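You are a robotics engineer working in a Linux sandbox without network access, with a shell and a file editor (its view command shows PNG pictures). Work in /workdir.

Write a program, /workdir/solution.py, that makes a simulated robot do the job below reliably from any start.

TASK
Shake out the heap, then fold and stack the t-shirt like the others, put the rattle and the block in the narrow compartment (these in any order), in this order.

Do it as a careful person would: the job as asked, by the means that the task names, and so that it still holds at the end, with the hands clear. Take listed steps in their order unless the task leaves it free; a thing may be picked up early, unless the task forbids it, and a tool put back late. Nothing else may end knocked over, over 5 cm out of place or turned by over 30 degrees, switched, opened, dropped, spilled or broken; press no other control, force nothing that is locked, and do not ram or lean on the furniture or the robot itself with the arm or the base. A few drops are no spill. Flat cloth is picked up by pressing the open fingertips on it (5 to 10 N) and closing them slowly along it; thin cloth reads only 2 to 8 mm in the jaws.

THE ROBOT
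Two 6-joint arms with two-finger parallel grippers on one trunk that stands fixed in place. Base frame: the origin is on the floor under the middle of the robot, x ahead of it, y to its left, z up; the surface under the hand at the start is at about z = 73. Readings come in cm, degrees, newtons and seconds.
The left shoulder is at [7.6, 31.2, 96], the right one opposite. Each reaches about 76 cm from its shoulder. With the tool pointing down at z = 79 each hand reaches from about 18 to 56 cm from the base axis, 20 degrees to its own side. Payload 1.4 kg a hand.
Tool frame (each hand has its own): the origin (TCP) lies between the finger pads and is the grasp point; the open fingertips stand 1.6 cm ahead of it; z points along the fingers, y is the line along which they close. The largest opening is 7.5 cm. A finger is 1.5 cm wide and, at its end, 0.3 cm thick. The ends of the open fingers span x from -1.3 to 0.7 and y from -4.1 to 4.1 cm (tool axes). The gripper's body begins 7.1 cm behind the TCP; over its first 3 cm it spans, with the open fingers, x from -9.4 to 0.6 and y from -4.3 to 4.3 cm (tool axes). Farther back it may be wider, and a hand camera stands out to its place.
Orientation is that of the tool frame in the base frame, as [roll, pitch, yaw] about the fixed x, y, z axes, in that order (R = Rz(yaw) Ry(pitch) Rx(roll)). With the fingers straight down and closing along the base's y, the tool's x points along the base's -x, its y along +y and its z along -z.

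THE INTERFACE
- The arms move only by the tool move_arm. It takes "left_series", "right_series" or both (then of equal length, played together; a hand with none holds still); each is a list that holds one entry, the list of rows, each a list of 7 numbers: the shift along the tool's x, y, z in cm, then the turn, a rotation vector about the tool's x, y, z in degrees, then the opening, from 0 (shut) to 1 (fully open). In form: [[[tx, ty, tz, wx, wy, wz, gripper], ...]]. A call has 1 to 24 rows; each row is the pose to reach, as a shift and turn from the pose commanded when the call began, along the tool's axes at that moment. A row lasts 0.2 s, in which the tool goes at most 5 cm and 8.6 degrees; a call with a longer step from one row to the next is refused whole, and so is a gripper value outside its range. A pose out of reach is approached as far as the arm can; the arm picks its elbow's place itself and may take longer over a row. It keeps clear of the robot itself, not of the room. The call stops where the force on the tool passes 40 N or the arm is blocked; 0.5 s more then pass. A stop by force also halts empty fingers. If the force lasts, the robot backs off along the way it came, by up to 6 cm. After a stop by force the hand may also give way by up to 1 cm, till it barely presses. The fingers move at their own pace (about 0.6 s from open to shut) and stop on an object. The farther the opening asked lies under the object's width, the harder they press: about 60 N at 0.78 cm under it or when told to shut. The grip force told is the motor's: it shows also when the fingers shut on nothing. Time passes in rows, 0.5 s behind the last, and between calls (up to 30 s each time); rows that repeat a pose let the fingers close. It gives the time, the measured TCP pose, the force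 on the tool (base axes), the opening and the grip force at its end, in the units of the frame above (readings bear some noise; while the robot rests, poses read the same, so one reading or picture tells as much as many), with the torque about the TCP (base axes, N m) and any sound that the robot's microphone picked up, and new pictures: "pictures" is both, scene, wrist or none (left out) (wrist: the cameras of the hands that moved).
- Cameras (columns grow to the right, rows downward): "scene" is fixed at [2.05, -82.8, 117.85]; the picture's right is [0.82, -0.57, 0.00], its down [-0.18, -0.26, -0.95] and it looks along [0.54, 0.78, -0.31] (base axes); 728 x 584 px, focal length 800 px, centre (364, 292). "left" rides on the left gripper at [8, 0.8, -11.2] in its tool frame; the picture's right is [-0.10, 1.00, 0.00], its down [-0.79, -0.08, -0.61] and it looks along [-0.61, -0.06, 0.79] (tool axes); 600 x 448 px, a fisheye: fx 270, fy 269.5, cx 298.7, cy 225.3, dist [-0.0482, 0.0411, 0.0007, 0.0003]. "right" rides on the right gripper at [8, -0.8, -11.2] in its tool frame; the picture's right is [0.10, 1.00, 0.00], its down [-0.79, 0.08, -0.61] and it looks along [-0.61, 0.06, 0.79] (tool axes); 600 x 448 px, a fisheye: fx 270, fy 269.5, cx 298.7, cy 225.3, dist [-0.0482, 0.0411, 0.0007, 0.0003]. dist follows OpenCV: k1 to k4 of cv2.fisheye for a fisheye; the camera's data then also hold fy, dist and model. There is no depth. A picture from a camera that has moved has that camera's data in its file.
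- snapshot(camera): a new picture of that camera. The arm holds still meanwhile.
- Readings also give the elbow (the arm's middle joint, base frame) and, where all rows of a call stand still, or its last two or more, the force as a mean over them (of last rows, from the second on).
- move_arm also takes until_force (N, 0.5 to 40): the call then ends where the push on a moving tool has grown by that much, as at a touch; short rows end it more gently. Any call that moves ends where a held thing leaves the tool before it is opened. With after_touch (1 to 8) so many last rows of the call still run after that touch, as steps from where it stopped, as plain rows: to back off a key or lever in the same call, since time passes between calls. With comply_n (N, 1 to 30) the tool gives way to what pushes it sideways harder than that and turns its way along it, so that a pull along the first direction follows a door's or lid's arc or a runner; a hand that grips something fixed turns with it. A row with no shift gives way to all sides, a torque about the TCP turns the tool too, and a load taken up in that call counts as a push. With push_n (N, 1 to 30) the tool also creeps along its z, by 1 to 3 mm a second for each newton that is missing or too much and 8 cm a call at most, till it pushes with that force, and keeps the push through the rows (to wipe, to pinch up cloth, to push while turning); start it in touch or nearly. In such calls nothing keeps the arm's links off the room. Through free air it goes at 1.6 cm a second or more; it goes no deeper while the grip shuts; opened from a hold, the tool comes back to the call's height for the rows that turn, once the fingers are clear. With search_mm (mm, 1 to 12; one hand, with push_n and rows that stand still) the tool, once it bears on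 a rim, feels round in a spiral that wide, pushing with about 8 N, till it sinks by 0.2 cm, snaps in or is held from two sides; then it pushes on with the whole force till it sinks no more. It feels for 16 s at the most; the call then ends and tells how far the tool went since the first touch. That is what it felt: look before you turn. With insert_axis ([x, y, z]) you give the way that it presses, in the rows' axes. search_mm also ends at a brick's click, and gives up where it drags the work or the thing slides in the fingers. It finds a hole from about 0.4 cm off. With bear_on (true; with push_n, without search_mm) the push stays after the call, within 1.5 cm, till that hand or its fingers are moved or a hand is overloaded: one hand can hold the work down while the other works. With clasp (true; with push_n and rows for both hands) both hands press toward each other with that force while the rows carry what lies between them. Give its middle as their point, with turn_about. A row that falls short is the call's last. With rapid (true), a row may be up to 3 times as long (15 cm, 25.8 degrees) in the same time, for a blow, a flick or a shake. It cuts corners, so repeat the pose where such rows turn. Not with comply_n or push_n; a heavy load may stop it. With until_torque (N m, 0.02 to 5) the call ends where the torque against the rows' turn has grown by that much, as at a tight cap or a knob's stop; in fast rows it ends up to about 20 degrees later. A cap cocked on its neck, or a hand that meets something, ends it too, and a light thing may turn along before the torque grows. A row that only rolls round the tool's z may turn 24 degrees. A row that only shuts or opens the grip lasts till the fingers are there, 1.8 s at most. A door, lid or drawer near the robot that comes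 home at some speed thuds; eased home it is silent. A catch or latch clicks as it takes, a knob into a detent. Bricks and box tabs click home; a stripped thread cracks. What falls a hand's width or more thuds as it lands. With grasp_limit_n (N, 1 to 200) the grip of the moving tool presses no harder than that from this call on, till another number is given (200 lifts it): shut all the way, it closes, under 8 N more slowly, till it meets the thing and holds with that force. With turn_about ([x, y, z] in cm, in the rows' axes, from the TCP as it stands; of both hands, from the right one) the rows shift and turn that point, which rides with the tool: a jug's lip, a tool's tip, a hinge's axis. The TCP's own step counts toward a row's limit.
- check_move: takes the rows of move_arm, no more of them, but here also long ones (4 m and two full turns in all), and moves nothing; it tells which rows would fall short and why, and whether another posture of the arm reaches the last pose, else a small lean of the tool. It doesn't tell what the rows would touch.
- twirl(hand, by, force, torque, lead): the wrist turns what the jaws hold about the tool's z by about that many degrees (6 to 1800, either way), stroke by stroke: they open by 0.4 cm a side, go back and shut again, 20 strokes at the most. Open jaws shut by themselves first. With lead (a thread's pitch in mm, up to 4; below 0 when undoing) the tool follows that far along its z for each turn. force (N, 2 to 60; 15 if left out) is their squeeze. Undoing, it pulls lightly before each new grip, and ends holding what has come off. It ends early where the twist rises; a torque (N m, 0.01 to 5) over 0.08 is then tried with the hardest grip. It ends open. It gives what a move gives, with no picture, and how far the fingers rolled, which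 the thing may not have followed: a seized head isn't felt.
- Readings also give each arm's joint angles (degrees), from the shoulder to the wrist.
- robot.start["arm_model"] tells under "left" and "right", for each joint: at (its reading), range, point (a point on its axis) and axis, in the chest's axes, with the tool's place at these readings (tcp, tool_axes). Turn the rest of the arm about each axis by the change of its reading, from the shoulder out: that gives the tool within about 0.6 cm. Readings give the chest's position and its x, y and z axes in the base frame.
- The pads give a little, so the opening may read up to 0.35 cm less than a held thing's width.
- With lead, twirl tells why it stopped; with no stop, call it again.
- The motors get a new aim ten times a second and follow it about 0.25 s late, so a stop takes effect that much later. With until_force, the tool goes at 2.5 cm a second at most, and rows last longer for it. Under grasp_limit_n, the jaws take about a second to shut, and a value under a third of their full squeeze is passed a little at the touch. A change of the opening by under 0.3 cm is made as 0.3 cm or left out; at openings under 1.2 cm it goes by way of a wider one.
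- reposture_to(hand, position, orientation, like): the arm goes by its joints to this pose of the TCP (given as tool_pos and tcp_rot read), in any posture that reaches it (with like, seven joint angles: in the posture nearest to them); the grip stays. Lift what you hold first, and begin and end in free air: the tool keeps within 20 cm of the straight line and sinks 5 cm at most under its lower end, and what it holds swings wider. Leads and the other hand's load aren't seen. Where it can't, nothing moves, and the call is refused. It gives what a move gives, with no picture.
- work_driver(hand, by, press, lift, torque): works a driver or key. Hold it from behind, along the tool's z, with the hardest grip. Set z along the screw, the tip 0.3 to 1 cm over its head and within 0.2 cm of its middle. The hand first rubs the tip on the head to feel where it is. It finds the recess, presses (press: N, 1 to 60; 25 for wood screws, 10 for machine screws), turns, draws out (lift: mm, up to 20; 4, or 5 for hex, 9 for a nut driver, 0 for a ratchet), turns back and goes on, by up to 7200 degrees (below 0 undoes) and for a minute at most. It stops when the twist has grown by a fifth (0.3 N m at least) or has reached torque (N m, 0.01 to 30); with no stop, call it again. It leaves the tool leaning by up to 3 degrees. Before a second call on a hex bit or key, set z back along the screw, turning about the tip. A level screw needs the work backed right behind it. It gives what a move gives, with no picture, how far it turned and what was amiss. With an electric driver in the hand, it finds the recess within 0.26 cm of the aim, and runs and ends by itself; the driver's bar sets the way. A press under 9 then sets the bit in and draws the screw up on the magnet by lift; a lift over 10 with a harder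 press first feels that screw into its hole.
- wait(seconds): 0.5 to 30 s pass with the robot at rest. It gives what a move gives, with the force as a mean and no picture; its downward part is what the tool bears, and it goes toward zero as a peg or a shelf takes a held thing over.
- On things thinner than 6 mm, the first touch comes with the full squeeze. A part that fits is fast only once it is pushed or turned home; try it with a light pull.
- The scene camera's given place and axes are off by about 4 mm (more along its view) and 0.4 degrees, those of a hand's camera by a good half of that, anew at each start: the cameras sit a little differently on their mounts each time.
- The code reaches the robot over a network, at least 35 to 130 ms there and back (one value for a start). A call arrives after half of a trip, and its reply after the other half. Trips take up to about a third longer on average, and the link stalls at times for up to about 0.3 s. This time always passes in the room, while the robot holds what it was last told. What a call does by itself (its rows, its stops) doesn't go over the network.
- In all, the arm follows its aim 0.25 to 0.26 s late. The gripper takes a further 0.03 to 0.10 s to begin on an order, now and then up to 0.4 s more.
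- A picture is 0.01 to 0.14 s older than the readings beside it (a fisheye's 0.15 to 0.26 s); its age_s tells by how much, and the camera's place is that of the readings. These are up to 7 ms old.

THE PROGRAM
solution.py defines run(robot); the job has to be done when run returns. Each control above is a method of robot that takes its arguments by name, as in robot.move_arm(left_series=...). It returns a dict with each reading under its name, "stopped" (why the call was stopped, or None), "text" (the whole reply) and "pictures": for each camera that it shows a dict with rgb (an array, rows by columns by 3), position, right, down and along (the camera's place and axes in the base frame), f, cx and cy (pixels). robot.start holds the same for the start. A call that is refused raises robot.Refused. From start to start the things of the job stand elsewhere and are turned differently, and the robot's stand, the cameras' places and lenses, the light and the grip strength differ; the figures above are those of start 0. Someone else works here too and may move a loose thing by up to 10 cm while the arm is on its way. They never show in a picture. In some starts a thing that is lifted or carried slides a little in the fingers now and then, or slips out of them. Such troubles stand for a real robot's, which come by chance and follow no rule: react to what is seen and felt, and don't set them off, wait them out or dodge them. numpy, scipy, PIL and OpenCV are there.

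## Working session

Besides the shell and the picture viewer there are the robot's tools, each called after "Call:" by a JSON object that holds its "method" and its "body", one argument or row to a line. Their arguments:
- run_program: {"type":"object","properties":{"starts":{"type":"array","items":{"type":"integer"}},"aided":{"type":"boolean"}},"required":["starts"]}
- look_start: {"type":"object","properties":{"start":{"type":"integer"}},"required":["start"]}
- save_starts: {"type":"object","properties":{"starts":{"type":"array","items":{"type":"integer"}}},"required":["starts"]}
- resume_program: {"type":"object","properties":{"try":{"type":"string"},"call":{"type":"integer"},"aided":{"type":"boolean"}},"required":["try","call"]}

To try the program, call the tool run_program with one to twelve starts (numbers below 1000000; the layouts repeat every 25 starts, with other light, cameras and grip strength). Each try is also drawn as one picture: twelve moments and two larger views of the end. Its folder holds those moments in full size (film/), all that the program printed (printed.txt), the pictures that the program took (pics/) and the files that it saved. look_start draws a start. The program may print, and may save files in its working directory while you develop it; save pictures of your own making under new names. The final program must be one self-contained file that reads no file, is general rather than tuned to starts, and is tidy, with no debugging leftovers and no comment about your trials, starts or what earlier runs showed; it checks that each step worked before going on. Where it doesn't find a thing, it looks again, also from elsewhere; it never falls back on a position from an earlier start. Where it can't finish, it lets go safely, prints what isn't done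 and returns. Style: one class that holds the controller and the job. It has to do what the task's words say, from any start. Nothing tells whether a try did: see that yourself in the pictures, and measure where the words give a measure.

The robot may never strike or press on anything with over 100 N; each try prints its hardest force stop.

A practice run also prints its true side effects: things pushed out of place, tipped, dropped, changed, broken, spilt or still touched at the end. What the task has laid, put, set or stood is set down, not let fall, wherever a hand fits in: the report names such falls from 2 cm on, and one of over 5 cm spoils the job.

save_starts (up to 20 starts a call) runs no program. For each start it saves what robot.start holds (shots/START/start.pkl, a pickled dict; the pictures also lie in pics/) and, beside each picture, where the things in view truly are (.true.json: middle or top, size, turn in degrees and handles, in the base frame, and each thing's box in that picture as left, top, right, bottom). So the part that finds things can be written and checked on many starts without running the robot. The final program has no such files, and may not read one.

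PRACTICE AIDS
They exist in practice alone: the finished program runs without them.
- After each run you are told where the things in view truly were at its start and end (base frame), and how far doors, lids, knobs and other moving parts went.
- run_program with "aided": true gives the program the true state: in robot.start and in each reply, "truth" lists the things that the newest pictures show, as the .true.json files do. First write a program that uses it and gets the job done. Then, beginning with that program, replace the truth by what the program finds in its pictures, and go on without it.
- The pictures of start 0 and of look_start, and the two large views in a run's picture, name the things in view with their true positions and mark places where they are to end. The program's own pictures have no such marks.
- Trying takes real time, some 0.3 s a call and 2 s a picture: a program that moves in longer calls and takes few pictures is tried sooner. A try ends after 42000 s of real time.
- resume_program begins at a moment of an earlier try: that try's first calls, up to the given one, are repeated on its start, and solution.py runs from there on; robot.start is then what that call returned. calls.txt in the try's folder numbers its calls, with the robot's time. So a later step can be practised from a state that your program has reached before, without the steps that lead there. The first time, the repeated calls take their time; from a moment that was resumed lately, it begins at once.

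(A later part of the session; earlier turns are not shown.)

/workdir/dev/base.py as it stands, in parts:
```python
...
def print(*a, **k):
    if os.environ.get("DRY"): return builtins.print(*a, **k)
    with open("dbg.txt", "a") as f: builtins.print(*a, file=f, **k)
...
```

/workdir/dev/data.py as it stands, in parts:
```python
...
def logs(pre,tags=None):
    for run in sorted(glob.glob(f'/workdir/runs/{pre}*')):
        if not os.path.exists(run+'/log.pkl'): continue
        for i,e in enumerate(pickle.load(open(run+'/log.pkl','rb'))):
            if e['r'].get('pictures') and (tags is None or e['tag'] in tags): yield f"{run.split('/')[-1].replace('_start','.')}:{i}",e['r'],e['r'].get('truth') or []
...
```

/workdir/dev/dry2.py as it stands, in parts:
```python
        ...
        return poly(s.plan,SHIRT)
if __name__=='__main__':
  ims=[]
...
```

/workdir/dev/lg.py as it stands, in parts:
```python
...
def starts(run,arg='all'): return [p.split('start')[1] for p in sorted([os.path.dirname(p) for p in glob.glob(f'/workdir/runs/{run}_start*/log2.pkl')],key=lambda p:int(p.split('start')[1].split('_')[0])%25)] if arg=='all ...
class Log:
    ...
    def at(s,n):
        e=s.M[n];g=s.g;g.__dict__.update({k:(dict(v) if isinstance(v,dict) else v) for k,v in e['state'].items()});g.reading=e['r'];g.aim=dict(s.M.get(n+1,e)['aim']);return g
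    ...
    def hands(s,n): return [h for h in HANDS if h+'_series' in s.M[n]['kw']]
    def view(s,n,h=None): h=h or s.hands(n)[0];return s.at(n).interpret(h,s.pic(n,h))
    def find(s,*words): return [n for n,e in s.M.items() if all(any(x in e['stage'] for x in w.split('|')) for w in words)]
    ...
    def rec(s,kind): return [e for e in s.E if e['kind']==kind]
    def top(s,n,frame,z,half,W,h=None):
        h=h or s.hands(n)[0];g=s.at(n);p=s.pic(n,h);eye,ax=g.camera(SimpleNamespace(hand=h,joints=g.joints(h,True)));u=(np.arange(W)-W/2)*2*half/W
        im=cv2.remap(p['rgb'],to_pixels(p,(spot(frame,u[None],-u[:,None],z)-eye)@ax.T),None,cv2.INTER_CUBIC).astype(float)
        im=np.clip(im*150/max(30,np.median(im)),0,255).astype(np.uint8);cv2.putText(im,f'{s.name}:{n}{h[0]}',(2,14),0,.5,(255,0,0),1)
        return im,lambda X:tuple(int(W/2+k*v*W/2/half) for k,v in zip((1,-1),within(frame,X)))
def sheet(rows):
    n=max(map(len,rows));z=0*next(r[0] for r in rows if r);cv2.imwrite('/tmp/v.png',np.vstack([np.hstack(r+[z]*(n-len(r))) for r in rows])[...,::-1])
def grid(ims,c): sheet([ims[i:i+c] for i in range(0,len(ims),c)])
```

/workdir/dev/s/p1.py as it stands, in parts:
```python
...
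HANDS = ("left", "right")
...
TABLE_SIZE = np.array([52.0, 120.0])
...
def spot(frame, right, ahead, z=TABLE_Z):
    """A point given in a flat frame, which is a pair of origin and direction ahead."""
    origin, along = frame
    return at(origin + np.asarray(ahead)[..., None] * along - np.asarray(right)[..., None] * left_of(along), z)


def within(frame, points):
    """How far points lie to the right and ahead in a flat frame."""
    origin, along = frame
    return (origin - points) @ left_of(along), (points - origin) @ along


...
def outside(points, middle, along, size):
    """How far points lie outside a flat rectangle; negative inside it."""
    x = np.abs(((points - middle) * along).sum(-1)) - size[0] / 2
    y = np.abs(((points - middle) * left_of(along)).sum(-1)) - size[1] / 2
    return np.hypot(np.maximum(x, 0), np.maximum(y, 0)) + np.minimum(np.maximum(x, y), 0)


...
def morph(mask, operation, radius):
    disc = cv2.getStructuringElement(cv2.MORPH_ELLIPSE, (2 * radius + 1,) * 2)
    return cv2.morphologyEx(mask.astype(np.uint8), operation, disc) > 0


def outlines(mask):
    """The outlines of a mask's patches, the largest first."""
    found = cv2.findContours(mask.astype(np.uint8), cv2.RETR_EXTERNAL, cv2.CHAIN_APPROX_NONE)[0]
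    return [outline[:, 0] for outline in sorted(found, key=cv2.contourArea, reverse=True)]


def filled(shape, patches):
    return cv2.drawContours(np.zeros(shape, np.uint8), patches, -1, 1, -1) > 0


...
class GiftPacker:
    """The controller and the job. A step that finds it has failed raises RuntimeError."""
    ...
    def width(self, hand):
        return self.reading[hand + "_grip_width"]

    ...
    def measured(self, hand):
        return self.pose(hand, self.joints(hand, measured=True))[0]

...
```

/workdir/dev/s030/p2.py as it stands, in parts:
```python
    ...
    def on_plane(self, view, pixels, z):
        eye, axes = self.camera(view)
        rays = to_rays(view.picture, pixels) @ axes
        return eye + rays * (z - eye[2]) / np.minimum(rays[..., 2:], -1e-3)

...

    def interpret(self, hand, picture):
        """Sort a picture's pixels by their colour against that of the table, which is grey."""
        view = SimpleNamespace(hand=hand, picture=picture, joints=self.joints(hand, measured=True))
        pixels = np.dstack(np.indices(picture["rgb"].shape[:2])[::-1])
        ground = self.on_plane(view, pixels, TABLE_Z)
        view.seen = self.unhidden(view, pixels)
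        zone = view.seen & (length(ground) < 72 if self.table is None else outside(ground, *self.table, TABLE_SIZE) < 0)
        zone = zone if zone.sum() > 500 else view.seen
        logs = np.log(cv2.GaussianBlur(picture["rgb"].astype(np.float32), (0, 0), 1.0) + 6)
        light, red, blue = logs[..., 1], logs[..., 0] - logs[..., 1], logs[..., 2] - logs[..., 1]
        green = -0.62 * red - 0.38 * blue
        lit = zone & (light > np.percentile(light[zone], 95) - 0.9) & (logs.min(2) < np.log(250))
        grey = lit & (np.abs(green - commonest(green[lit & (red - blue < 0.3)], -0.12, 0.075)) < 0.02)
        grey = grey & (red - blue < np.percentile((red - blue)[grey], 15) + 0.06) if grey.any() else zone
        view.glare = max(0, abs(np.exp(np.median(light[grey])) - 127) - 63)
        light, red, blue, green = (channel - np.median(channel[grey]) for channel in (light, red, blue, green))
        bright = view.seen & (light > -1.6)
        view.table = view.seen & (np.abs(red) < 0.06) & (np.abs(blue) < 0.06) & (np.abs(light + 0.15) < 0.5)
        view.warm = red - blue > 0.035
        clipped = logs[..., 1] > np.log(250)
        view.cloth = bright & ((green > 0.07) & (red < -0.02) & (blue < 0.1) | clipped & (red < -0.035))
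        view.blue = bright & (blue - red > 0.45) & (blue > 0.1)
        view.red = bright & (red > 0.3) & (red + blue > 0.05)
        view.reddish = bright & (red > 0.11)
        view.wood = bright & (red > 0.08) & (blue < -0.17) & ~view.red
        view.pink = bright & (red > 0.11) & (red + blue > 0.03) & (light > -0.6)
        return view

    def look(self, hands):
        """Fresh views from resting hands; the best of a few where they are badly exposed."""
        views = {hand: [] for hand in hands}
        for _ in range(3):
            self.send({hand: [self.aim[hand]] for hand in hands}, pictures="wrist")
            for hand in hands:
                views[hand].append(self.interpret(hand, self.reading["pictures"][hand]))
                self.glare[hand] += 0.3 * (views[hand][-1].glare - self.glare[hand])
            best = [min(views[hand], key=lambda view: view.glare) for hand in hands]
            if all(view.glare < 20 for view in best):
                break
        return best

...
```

View /tmp/v.png

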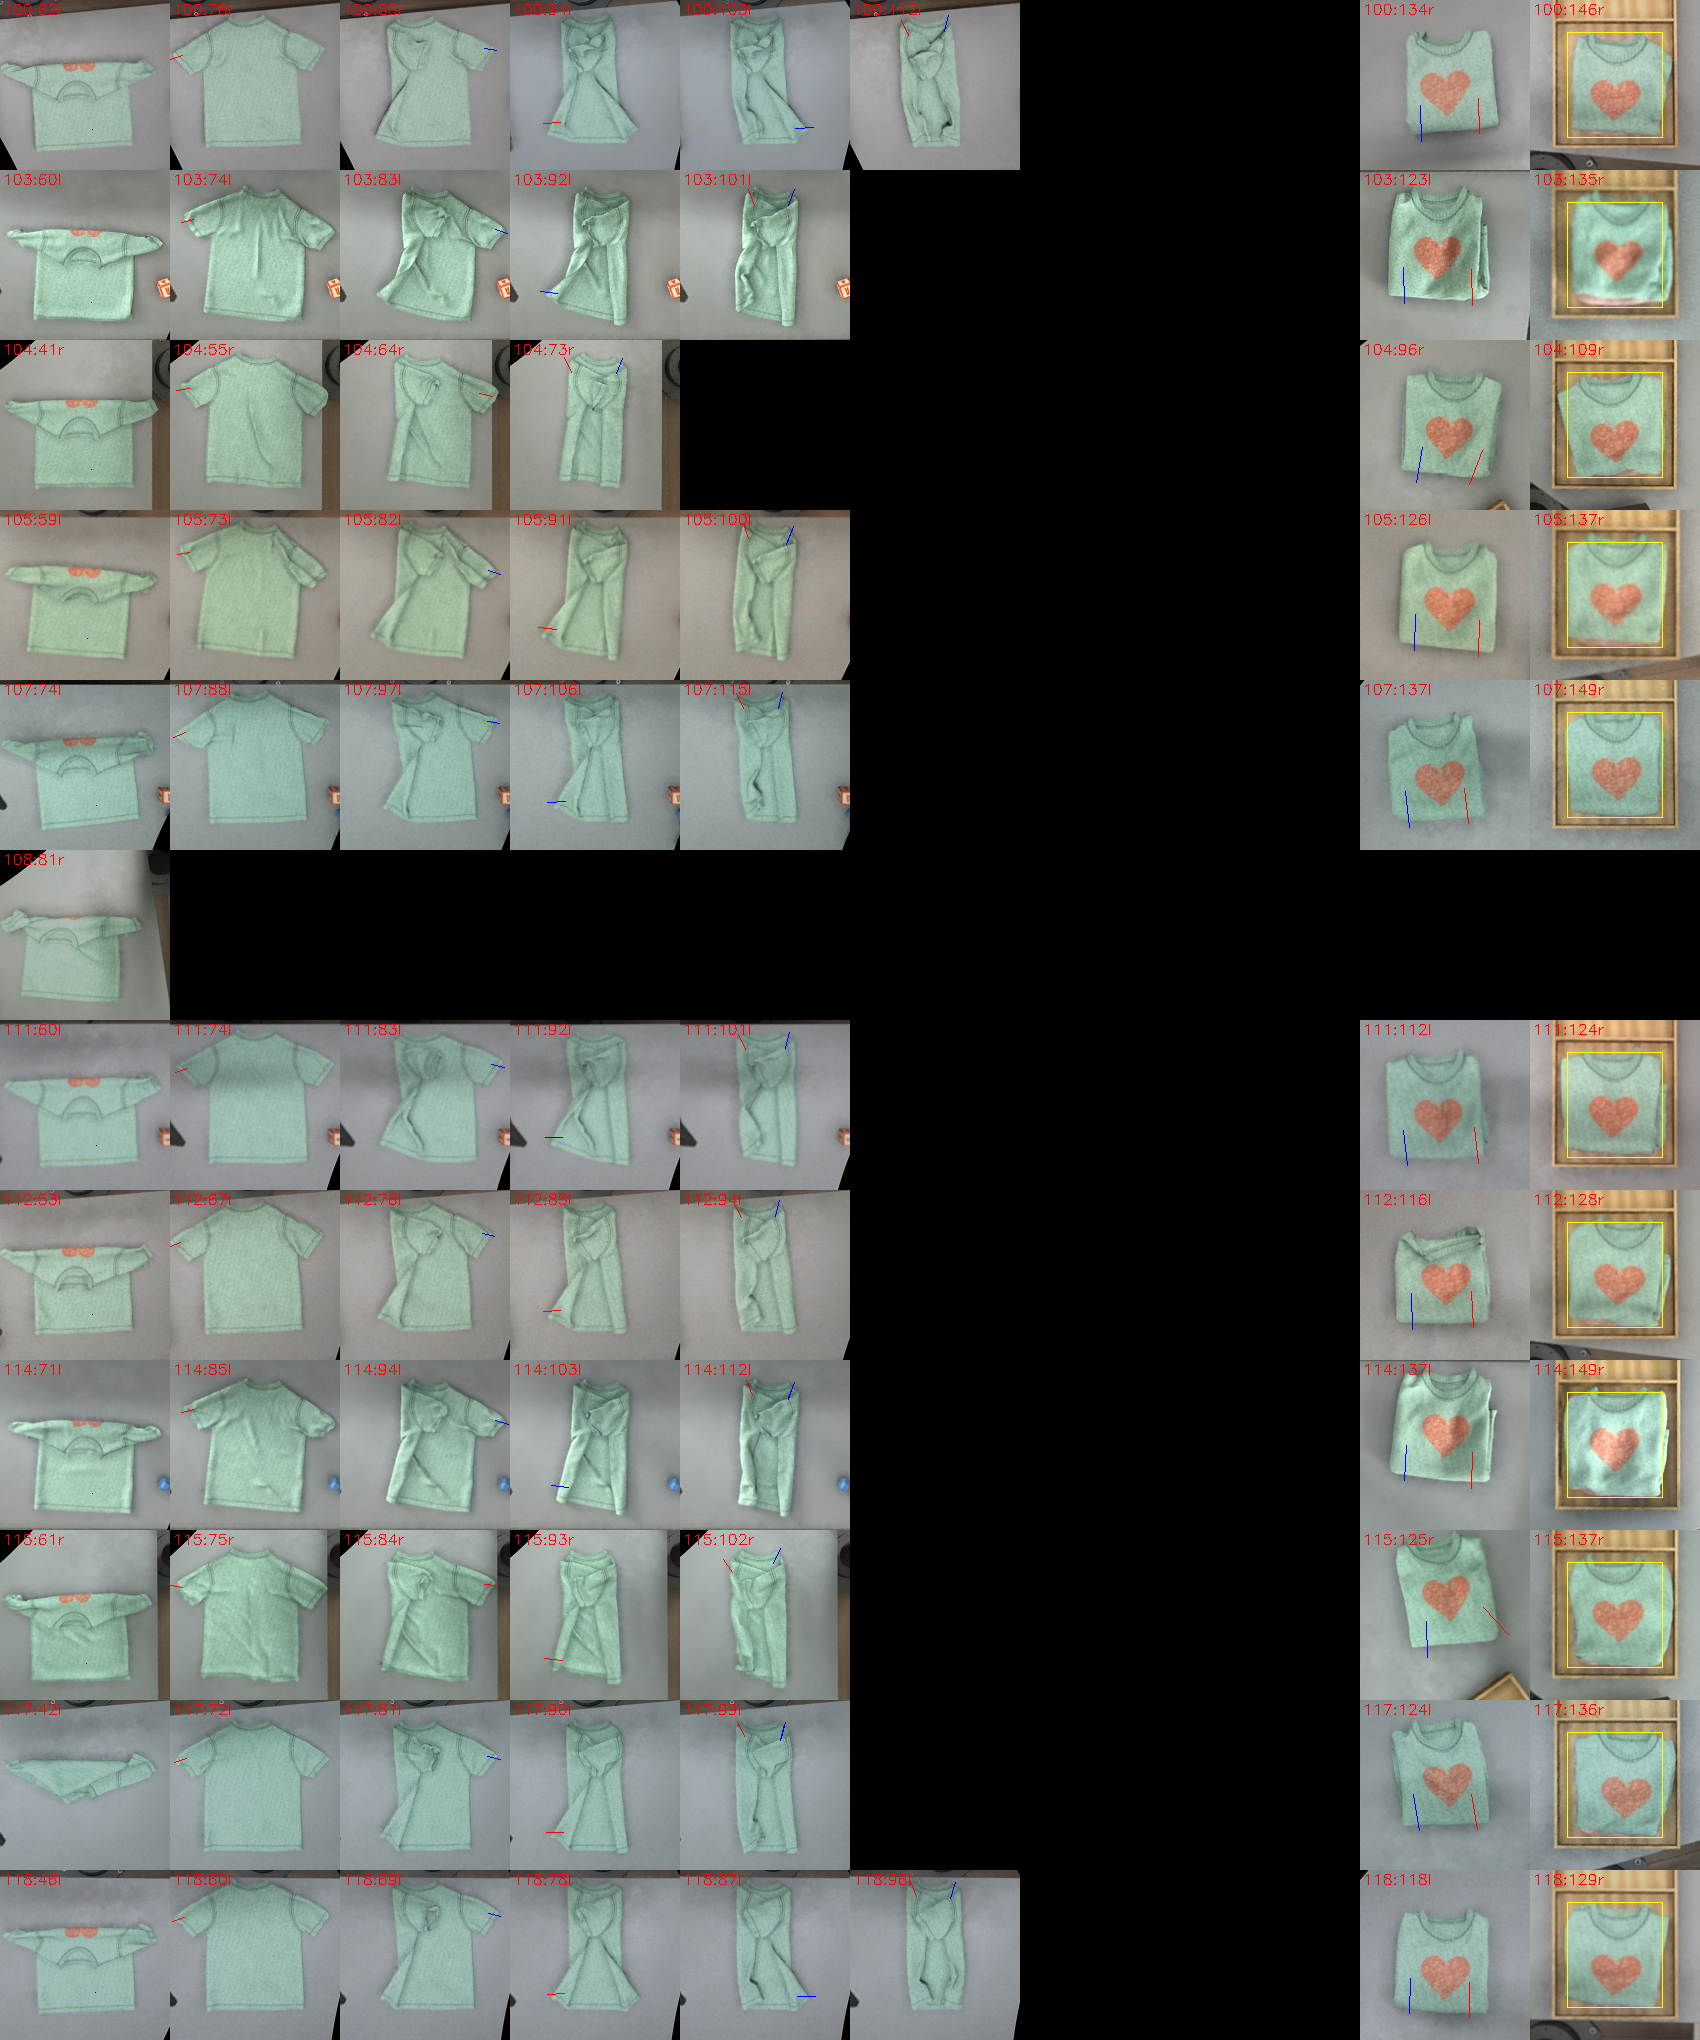

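```bash
cd /workdir/dev; cat t14.py; python - <<'E'
import sys; sys.path.insert(0,'/workdir/dev')
from lg import *
L=Log('030','108');sh=L.rec('plan_shirt')[0]['out'];ims=[]
for n,e in L.M.items():
    st=e['stage']
    if 50<n<175 and (st[-1] in('look',) or st[-2:]==['pinch','jaws']) and any(k in st for k in ('smooth','pick_heap','pick_sleeves')):
        g=L.at(n);print(n,st[:3],st[-1],[np.array(within(sh,g.measured(h))) for h in HANDS],[g.width(h) for h in HANDS])
        if st[-1]=='look':
            im,px=L.top(n,(spot(sh,0,17),sh[1]),73.5,32,420);ims.append(im)
        else:
            for h,c in zip(HANDS,((0,0,255),(255,0,0))): cv2.circle(ims[-1],px(g.measured(h)),4,c,-1)
grid(ims,4)
E
```

```text
"""t14.py run:start ...: all looks of the smoothing stage, large"""
from lg import *
rows=[]
for a in sys.argv[1:]:
    r,s=a.split(':');L=Log(r,s);u=lambda a:[n for n in a if n+1 not in a];row=[]
    for n in u(L.find('look','smooth')):
        A=[e for e in L.rec('align') if e['n']<=n];sh=A[-1]['out']
        im,px=L.top(n,(spot(sh,0,20),sh[1]),73.5,26,360)
        for st in STROKES:
            for p in st.opens: cv2.circle(im,px(spot(sh,*p)),2,(255,0,0),-1)
        row.append(im)
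    rows.append(row[:5])
sheet(rows)
58 ['pick_heap', 'heap_grips', 'see_cloth'] look [array([61.1,  6.9]), array([-17.5,  48.4])] [0.0, 0.0]
62 ['pick_heap', 'pass_over', 'pinch'] jaws [array([61.1,  6.9]), array([-0.2, 41.6])] [0.0, 0.15]
68 ['pick_heap', 'heap_grips', 'see_cloth'] look [array([61.1,  6.9]), array([-13. ,  46.1])] [0.0, 0.0]
69 ['pick_heap', 'heap_grips', 'see_cloth'] look [array([61.1,  6.9]), array([-13. ,  46.1])] [0.0, 0.0]
70 ['pick_heap', 'heap_grips', 'see_cloth'] look [array([61.1,  6.9]), array([-13. ,  46.1])] [0.0, 0.0]
73 ['pick_heap', 'pinch', 'jaws'] jaws [array([ 8.9, 41.6]), array([-10.8,  46.7])] [0.2, 0.49]
81 ['smooth', 'see_shirt', 'see_cloth'] look [array([60.9,  6.8]), array([ 1.6, 23. ])] [0.0, 0.0]
82 ['smooth', 'see_shirt', 'see_cloth'] look [array([60.9,  6.8]), array([ 1.6, 23. ])] [0.0, 0.0]
83 ['smooth', 'see_shirt', 'see_cloth'] look [array([60.9,  6.8]), array([ 1.6, 23. ])] [0.0, 0.0]
95 ['smooth', 'see_shirt', 'see_cloth'] look [array([61. ,  6.8]), array([-2.2, 22.9])] [0.0, 0.0]
105 ['smooth', 'see_shirt', 'see_cloth'] look [array([60.9,  6.6]), array([ 2., 32.])] [0.0, 0.0]
106 ['smooth', 'see_shirt', 'see_cloth'] look [array([60.9,  6.6]), array([ 2., 32.])] [0.0, 0.0]
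107 ['smooth', 'see_shirt', 'see_cloth'] look [array([60.9,  6.7]), array([ 2., 32.])] [0.0, 0.0]
112 ['pick_sleeves', 'see_shirt', 'see_cloth'] look [array([61.1,  7. ]), array([ 1.6, 23.4])] [0.0, 0.0]
115 ['pick_sleeves', 'pinch', 'jaws'] jaws [array([21.7, 23.4]), array([-10.5,  37.9])] [0.25, 0.38]
123 ['smooth', 'see_shirt', 'see_cloth'] look [array([60.9,  6.7]), array([ 1.6, 23. ])] [0.0, 0.0]
125 ['smooth', 'see_shirt', 'see_cloth'] look [array([60.9,  6.7]), array([ 4.8, 36.9])] [0.0, 0.0]
130 ['pick_sleeves', 'see_shirt', 'see_cloth'] look [array([61. ,  6.9]), array([ 1.6, 23.1])] [0.0, 0.0]
131 ['pick_sleeves', 'see_shirt', 'see_cloth'] look [array([61. ,  6.9]), array([ 1.6, 23.1])] [0.0, 0.0]
132 ['pick_sleeves', 'see_shirt', 'see_cloth'] look [array([61. ,  6.9]), array([ 1.6, 23.1])] [0.0, 0.0]
135 ['pick_sleeves', 'pinch', 'jaws'] jaws [array([18. , 24.2]), array([-17.6,   9.4])] [0.2, 0.0]
138 ['pick_sleeves', 'pinch', 'jaws'] jaws [array([18. , 24.2]), array([-16.9,   9.2])] [0.2, 0.18]
146 ['smooth', 'see_shirt', 'see_cloth'] look [array([61. ,  6.7]), array([ 1.6, 22.9])] [0.0, 0.0]
```

View /tmp/v.png

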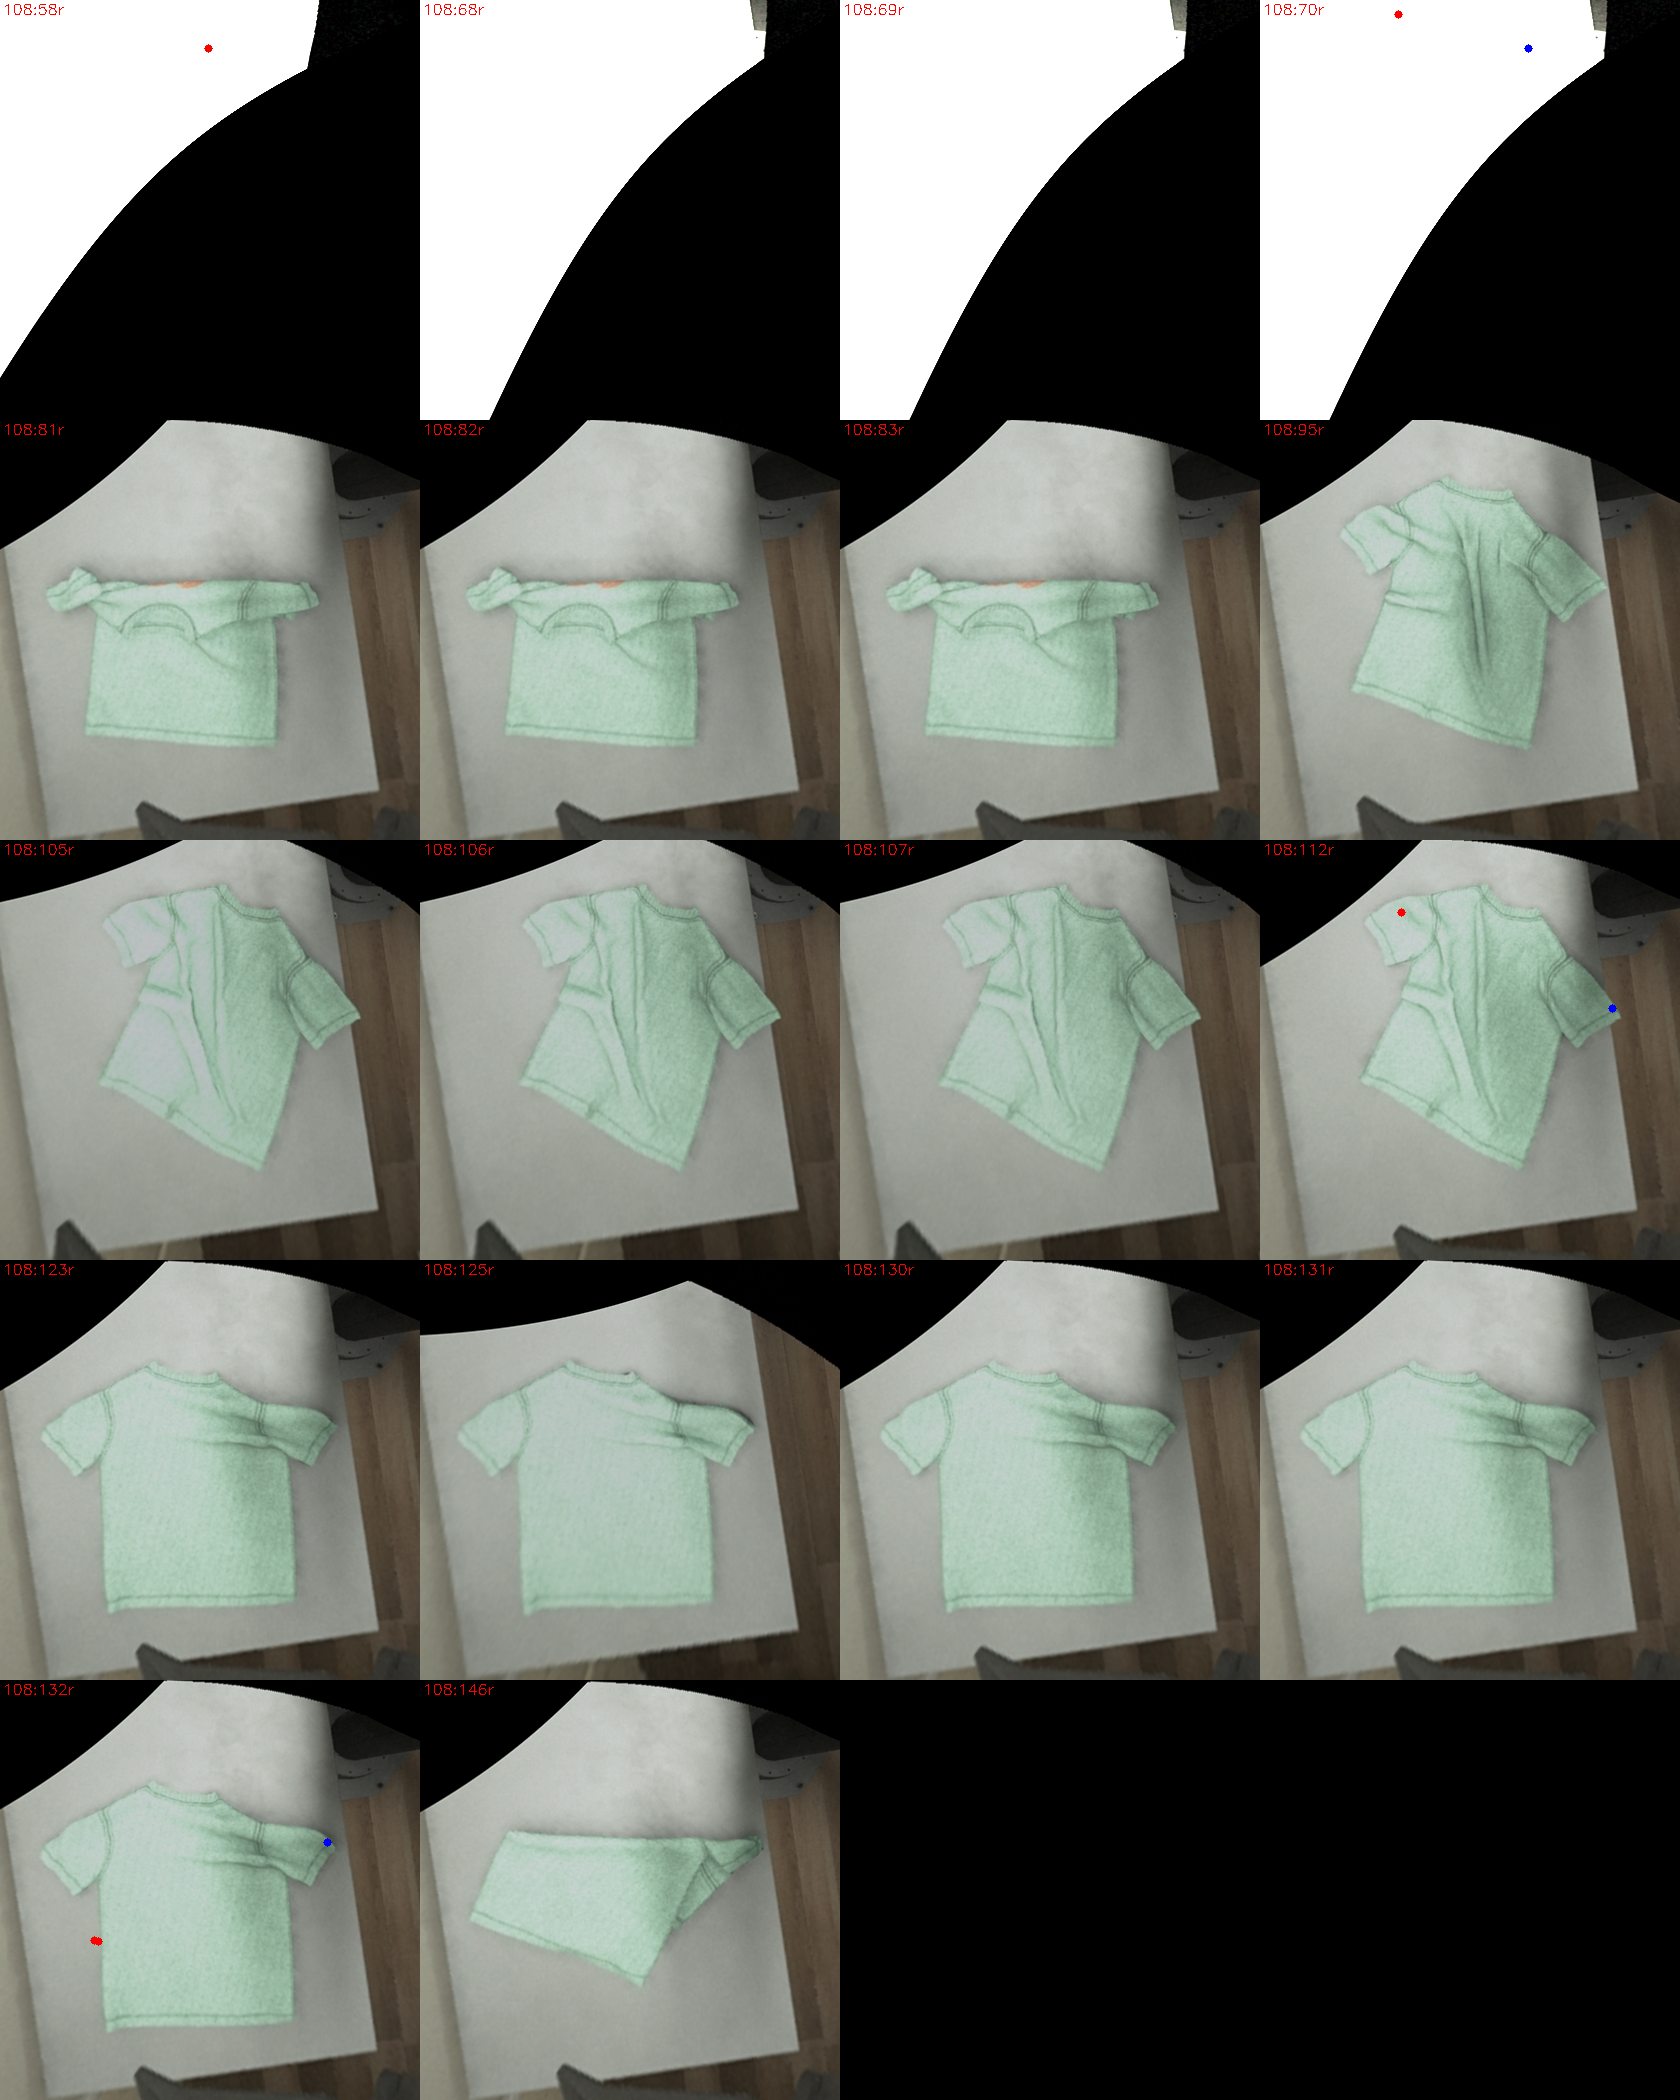

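```bash
cd /workdir/dev; python - <<'E'
import sys; sys.path.insert(0,'/workdir/dev')
from lg import *
L=Log('030','108');rows=[]
for ns in ((81,95,105),(112,123,125),(130,131,132)):
    a=[];b=[]
    for n in ns:
        v=L.view(n);im=v.picture['rgb'].copy();o=im.copy()
        cv2.drawContours(o,outlines(v.cloth),-1,(255,0,0),1);cv2.putText(o,f'{n} glare {v.glare:.0f}',(5,20),0,.6,(0,0,255),2);a.append(o[:330,60:560])
    rows.append(a)
sheet(rows)
v=L.view(123);im=v.picture['rgb']
print(im[150,150:420:15].tolist())
print([ (n,L.hands(n)[0][0],round(L.view(n).glare)) for n in L.find('look')])
E
```

```text
[[167, 165, 146], [163, 162, 143], [157, 157, 139], [160, 159, 140], [155, 154, 136], [152, 150, 133], [147, 148, 132], [126, 124, 109], [158, 164, 156], [169, 173, 162], [185, 217, 195], [184, 217, 194], [198, 225, 209], [195, 223, 205], [194, 221, 204], [204, 227, 215], [197, 223, 209], [197, 225, 208]]
[(2, 'l', 52), (3, 'l', 41), (4, 'l', 45), (6, 'l', 28), (7, 'l', 51), (8, 'l', 40), (10, 'l', 32), (11, 'l', 29), (12, 'l', 33), (14, 'r', 3), (16, 'r', 25), (17, 'r', 31), (18, 'r', 29), (21, 'l', 17), (24, 'r', 15), (41, 'r', 0), (58, 'r', 14), (68, 'r', 24), (69, 'r', 24), (70, 'r', 16), (81, 'r', 23), (82, 'r', 23), (83, 'r', 3), (95, 'r', 9), (105, 'r', 42), (106, 'r', 21), (107, 'r', 29), (112, 'r', 4), (123, 'r', 10), (125, 'r', 8), (130, 'r', 26), (131, 'r', 32), (132, 'r', 10), (146, 'r', 8), (155, 'r', 8), (157, 'r', 0), (174, 'r', 6), (176, 'r', 0), (193, 'r', 17), (195, 'r', 16), (206, 'r', 16)]
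```

View /tmp/v.png

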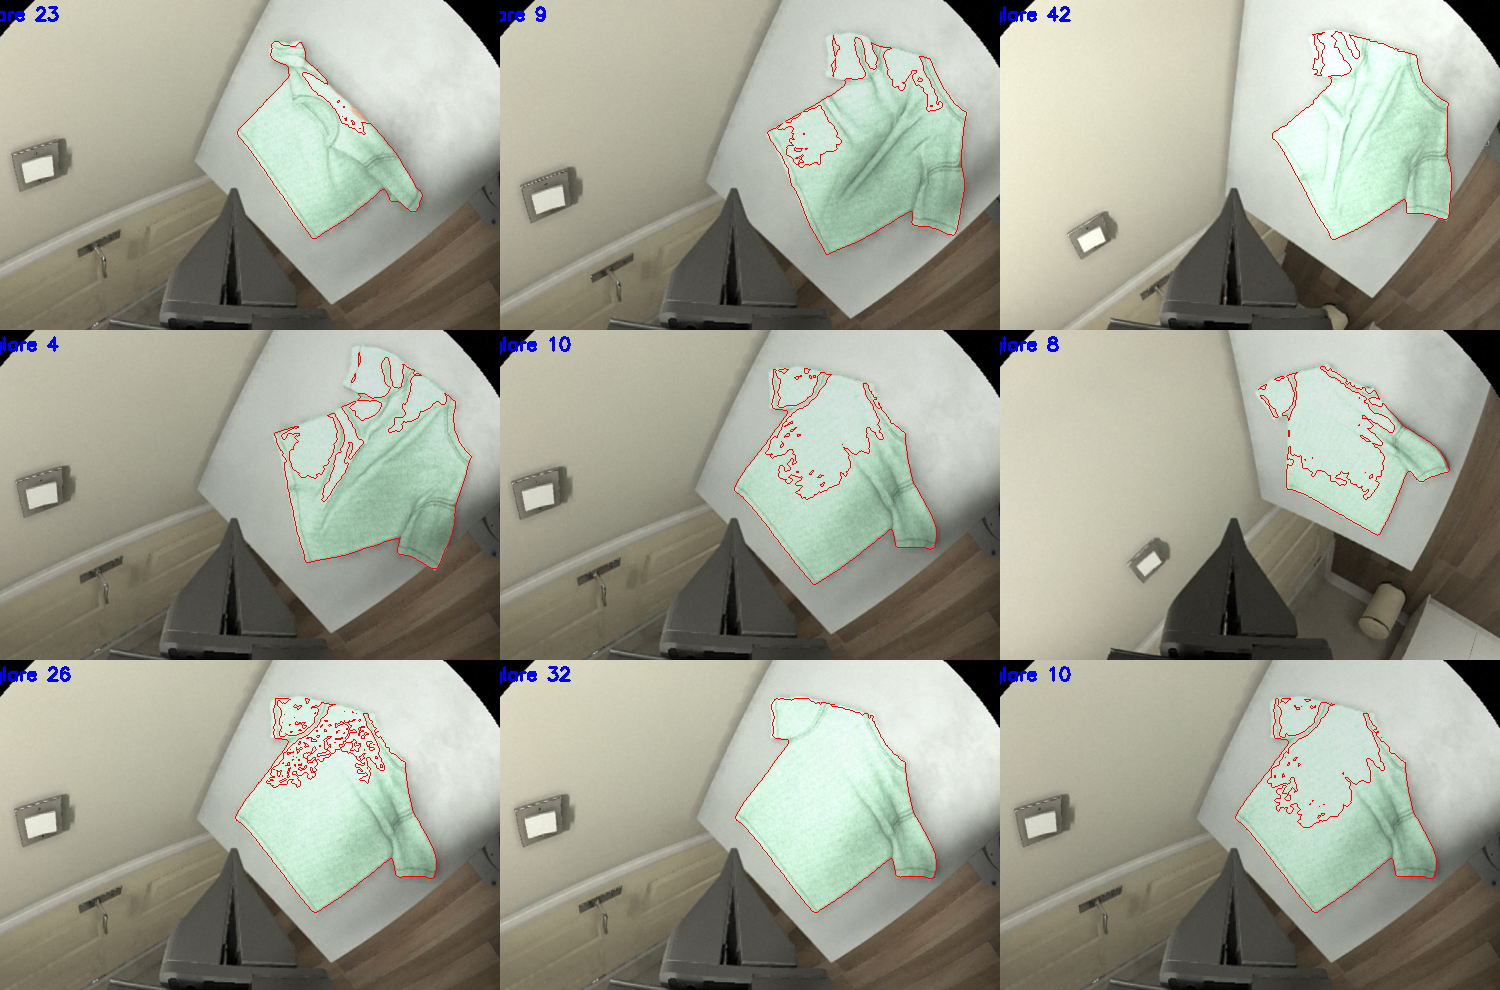

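```bash
cd /workdir/dev; cat > t35.py <<'E'
from lg import *
import textwrap,inspect
src=open('s/p2.py').read();body=src[src.index('    def interpret'):src.index('    def look')].replace('        return view','        view.ch=light,red,blue,green,zone,logs\n        return view')
exec(textwrap.dedent(body));GiftPacker.interpret=interpret
if __name__=='__main__':
  rows=[]
  for a in sys.argv[1:]:
    r,s,n=a.split(':');L=Log(r,s);v=L.view(int(n));light,red,blue,green,zone,logs=v.ch
    f=lambda c,lo,hi:cv2.applyColorMap(np.uint8(np.clip((c-lo)/(hi-lo),0,1)*255),cv2.COLORMAP_JET)[...,::-1][:330,150:560]
    top=np.percentile(light[zone],99);sc=np.full((330,410,3),255,np.uint8)
    for l,g in zip(light[zone][::3],green[zone][::3]): cv2.circle(sc,(int(380+(l-top)*600),int(260-g*1200)),0,(0,0,0))
    for g in (0,.03,.07): cv2.line(sc,(0,int(260-g*1200)),(410,int(260-g*1200)),(255,0,0))
    for l in (0,-.1,-.2): cv2.line(sc,(int(380+l*600),0),(int(380+l*600),330),(0,0,255))
    rows.append([v.picture['rgb'][:330,150:560],f(green,-.02,.1),f(light-top,-.3,0),sc])
  sheet(rows)
E
python t35.py 030:108:125 030:108:105 030:108:112 030:114:85
```

```text
(no output)
```

View /tmp/v.png

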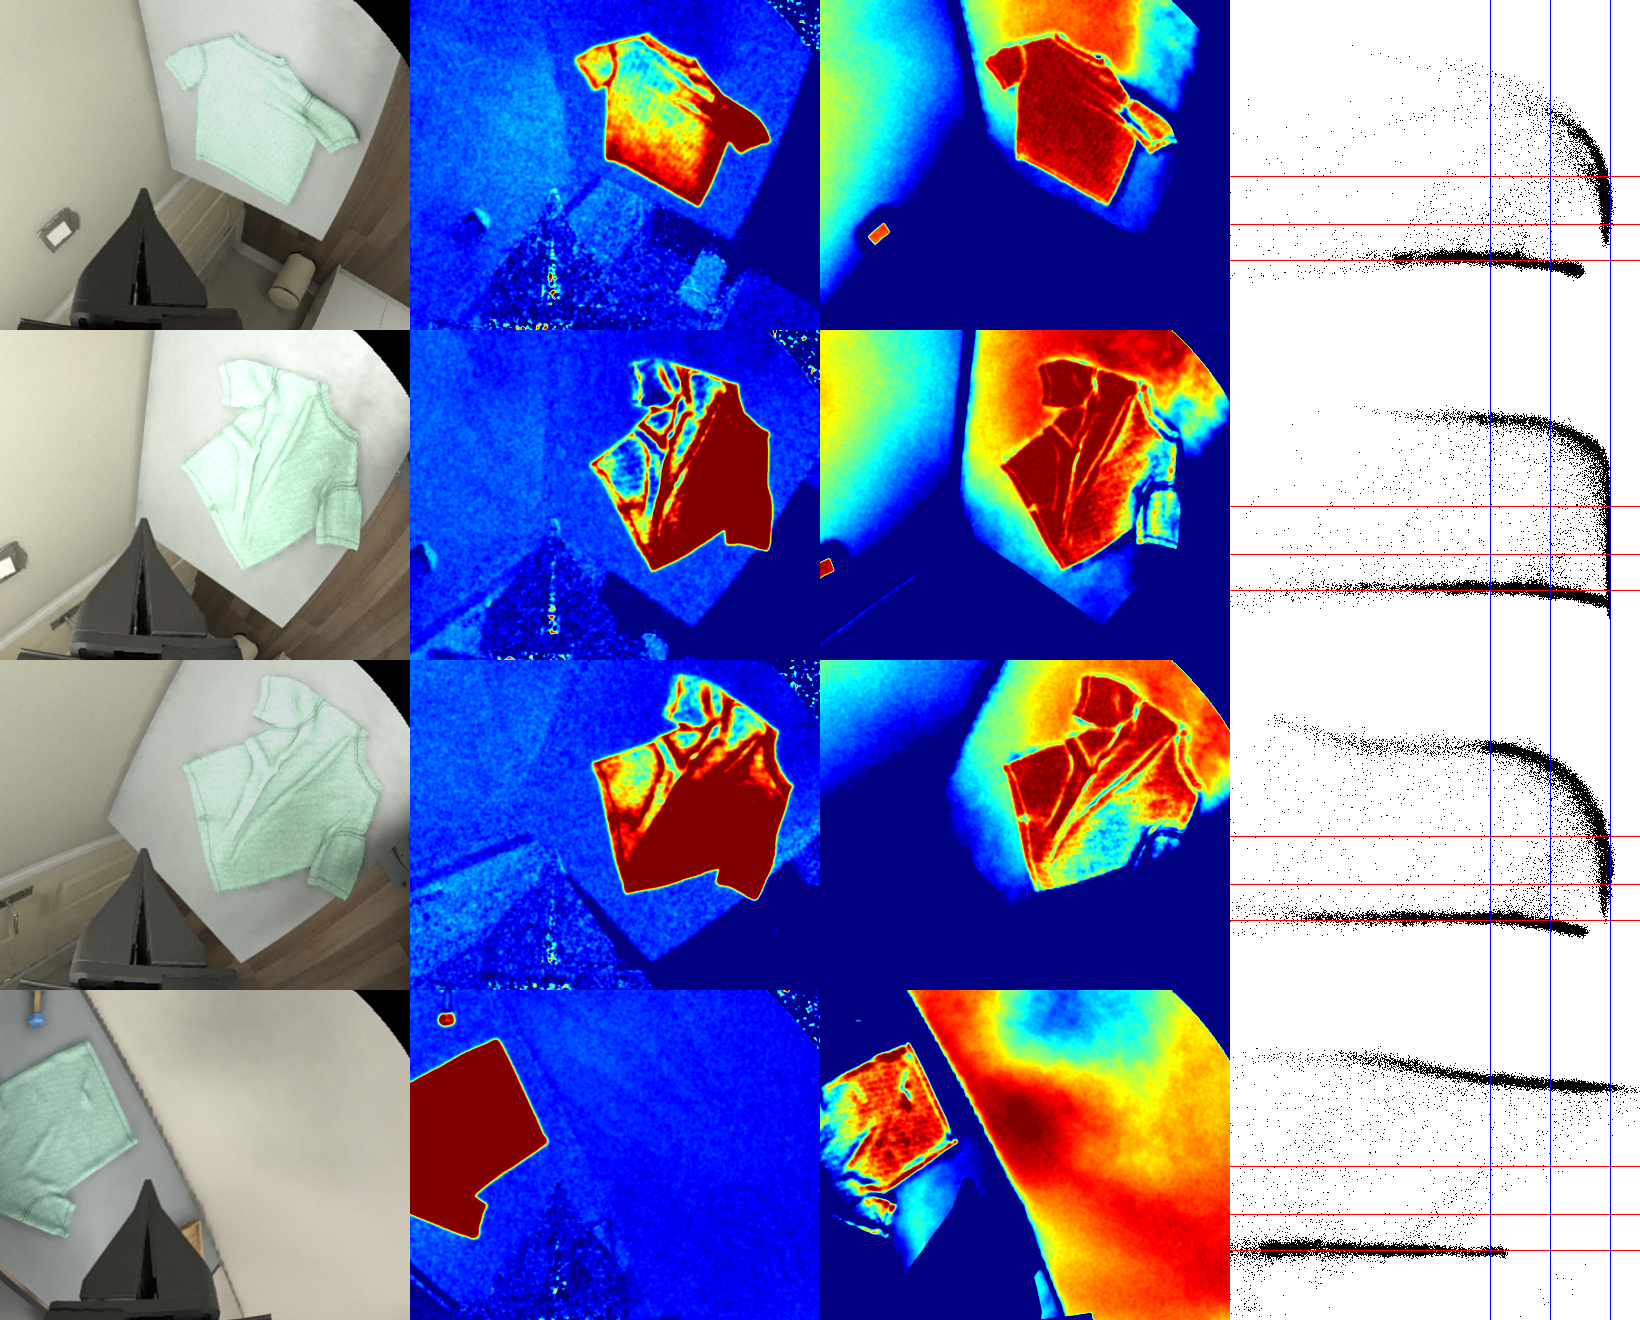

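```bash
cd /workdir/dev; cat > t36.py <<'E'
from t35 import *
R=[]
for run in sys.argv[1].split(','):
  for s in starts(run):
    L=Log(run,s)
    for n in L.find('look'):
      if L.M[n]['state']['table'] is None: continue
      for h in L.hands(n):
        v=L.view(n,h);g=L.at(n);light,red,blue,green,zone,logs=v.ch
        top=np.percentile(light[zone],99);bright=v.seen&(light>-1.6);clipped=logs[...,1]>np.log(250)
        new=bright&((green>np.interp(light-top,[-.16,-.04],[.07,.015]))&(red<-.02)&(blue<.1)|clipped&(red<-.035))
        pixels=np.dstack(np.indices(light.shape)[::-1]);on=outside(g.on_plane(v,pixels,73.5),*g.table,TABLE_SIZE)<2
        F=lambda m:filled(m.shape,outlines(morph(m&on,cv2.MORPH_OPEN,1))[:1])
        a,b=F(v.cloth),F(new);d=morph(a^b,cv2.MORPH_OPEN,1).sum();raw=morph((new^v.cloth)&on&~b,cv2.MORPH_OPEN,1).sum()
        if d+raw>25:
            o=v.picture['rgb'].copy();cv2.drawContours(o,outlines(new&on),-1,(0,0,255),1);cv2.drawContours(o,outlines(v.cloth&on),-1,(255,0,0),1)
            o=cv2.resize(o[:340,40:560],(338,221),interpolation=cv2.INTER_AREA);cv2.putText(o,f"{run}:{s}:{n}{h[0]} {d}+{raw} {L.M[n]['stage'][0]}",(3,14),0,.45,(0,0,0),1);R.append((d+raw,run,s,n,o))
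R.sort(key=lambda r:-r[0]);print(len(R),[r[:4] for r in R if r[2]!='108'][:40]);pickle.dump(R,open('/tmp/R%s.pkl'%sys.argv[2],'wb'))
E
export OMP_NUM_THREADS=1 OPENBLAS_NUM_THREADS=1; (python t36.py 025,026,027 a & python t36.py 028,029,030 b; wait) 2>&1 | cut -c1-900; python - <<'E'
from lg import *
R=sorted(pickle.load(open('/tmp/Ra.pkl','rb'))+pickle.load(open('/tmp/Rb.pkl','rb')),key=lambda r:-r[0]);seen={};ims=[]
for r in R:
    seen[r[1:3]]=seen.get(r[1:3],0)+1
    if seen[r[1:3]]<=(4 if r[2]=='108' else 2): ims.append(r[4])
grid(ims[:25],5)
E
```

```text
55 [(2817, '029', '86', 226), (2641, '029', '86', 223), (473, '030', '107', 15), (398, '029', '83', 165), (311, '029', '62', 198), (215, '029', '62', 17), (187, '029', '86', 182), (184, '029', '86', 227), (173, '028', '62', 17), (163, '029', '86', 221), (153, '030', '117', 14), (120, '029', '83', 18), (114, '030', '117', 172), (109, '028', '80', 14), (105, '030', '100', 17), (97, '029', '92', 14), (95, '030', '105', 14), (94, '028', '67', 14), (83, '030', '105', 163), (78, '030', '111', 15), (61, '029', '86', 21), (54, '028', '62', 188), (46, '030', '112', 15), (44, '030', '118', 197), (42, '029', '86', 142), (40, '029', '87', 15), (33, '030', '105', 173), (31, '029', '86', 143), (30, '029', '86', 15), (28, '029', '62', 19), (27, '030', '105', 31), (26, '029', '87', 140)]
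63 [(4097, '027', '68', 9), (3347, '026', '41', 154), (3220, '026', '41', 153), (3093, '026', '41', 173), (3059, '026', '41', 219), (3022, '026', '41', 162), (3012, '026', '41', 217), (3009, '026', '41', 192), (2980, '026', '41', 194), (2978, '026', '41', 169), (2739, '025', '94', 175), (2229, '026', '46', 249), (1995, '026', '46', 236), (1785, '027', '119', 199), (1533, '025', '46', 18), (1474, '026', '46', 19), (1377, '026', '41', 20), (1341, '027', '322', 207), (1313, '027', '322', 203), (1261, '027', '68', 120), (1248, '026', '41', 19), (1246, '026', '41', 18), (725, '027', '68', 45), (671, '025', '46', 258), (620, '025', '46', 256), (503, '025', '46', 257), (427, '026', '46', 208), (360, '025', '46', 203), (344, '026', '41', 22), (211, '026', '46', 169), (208, '026', '46', 153), (141, '025', '46', 172), (139, '027', '177', 218), (132, '025', '46', 16), (131, '025', '152', 14), (120,
```

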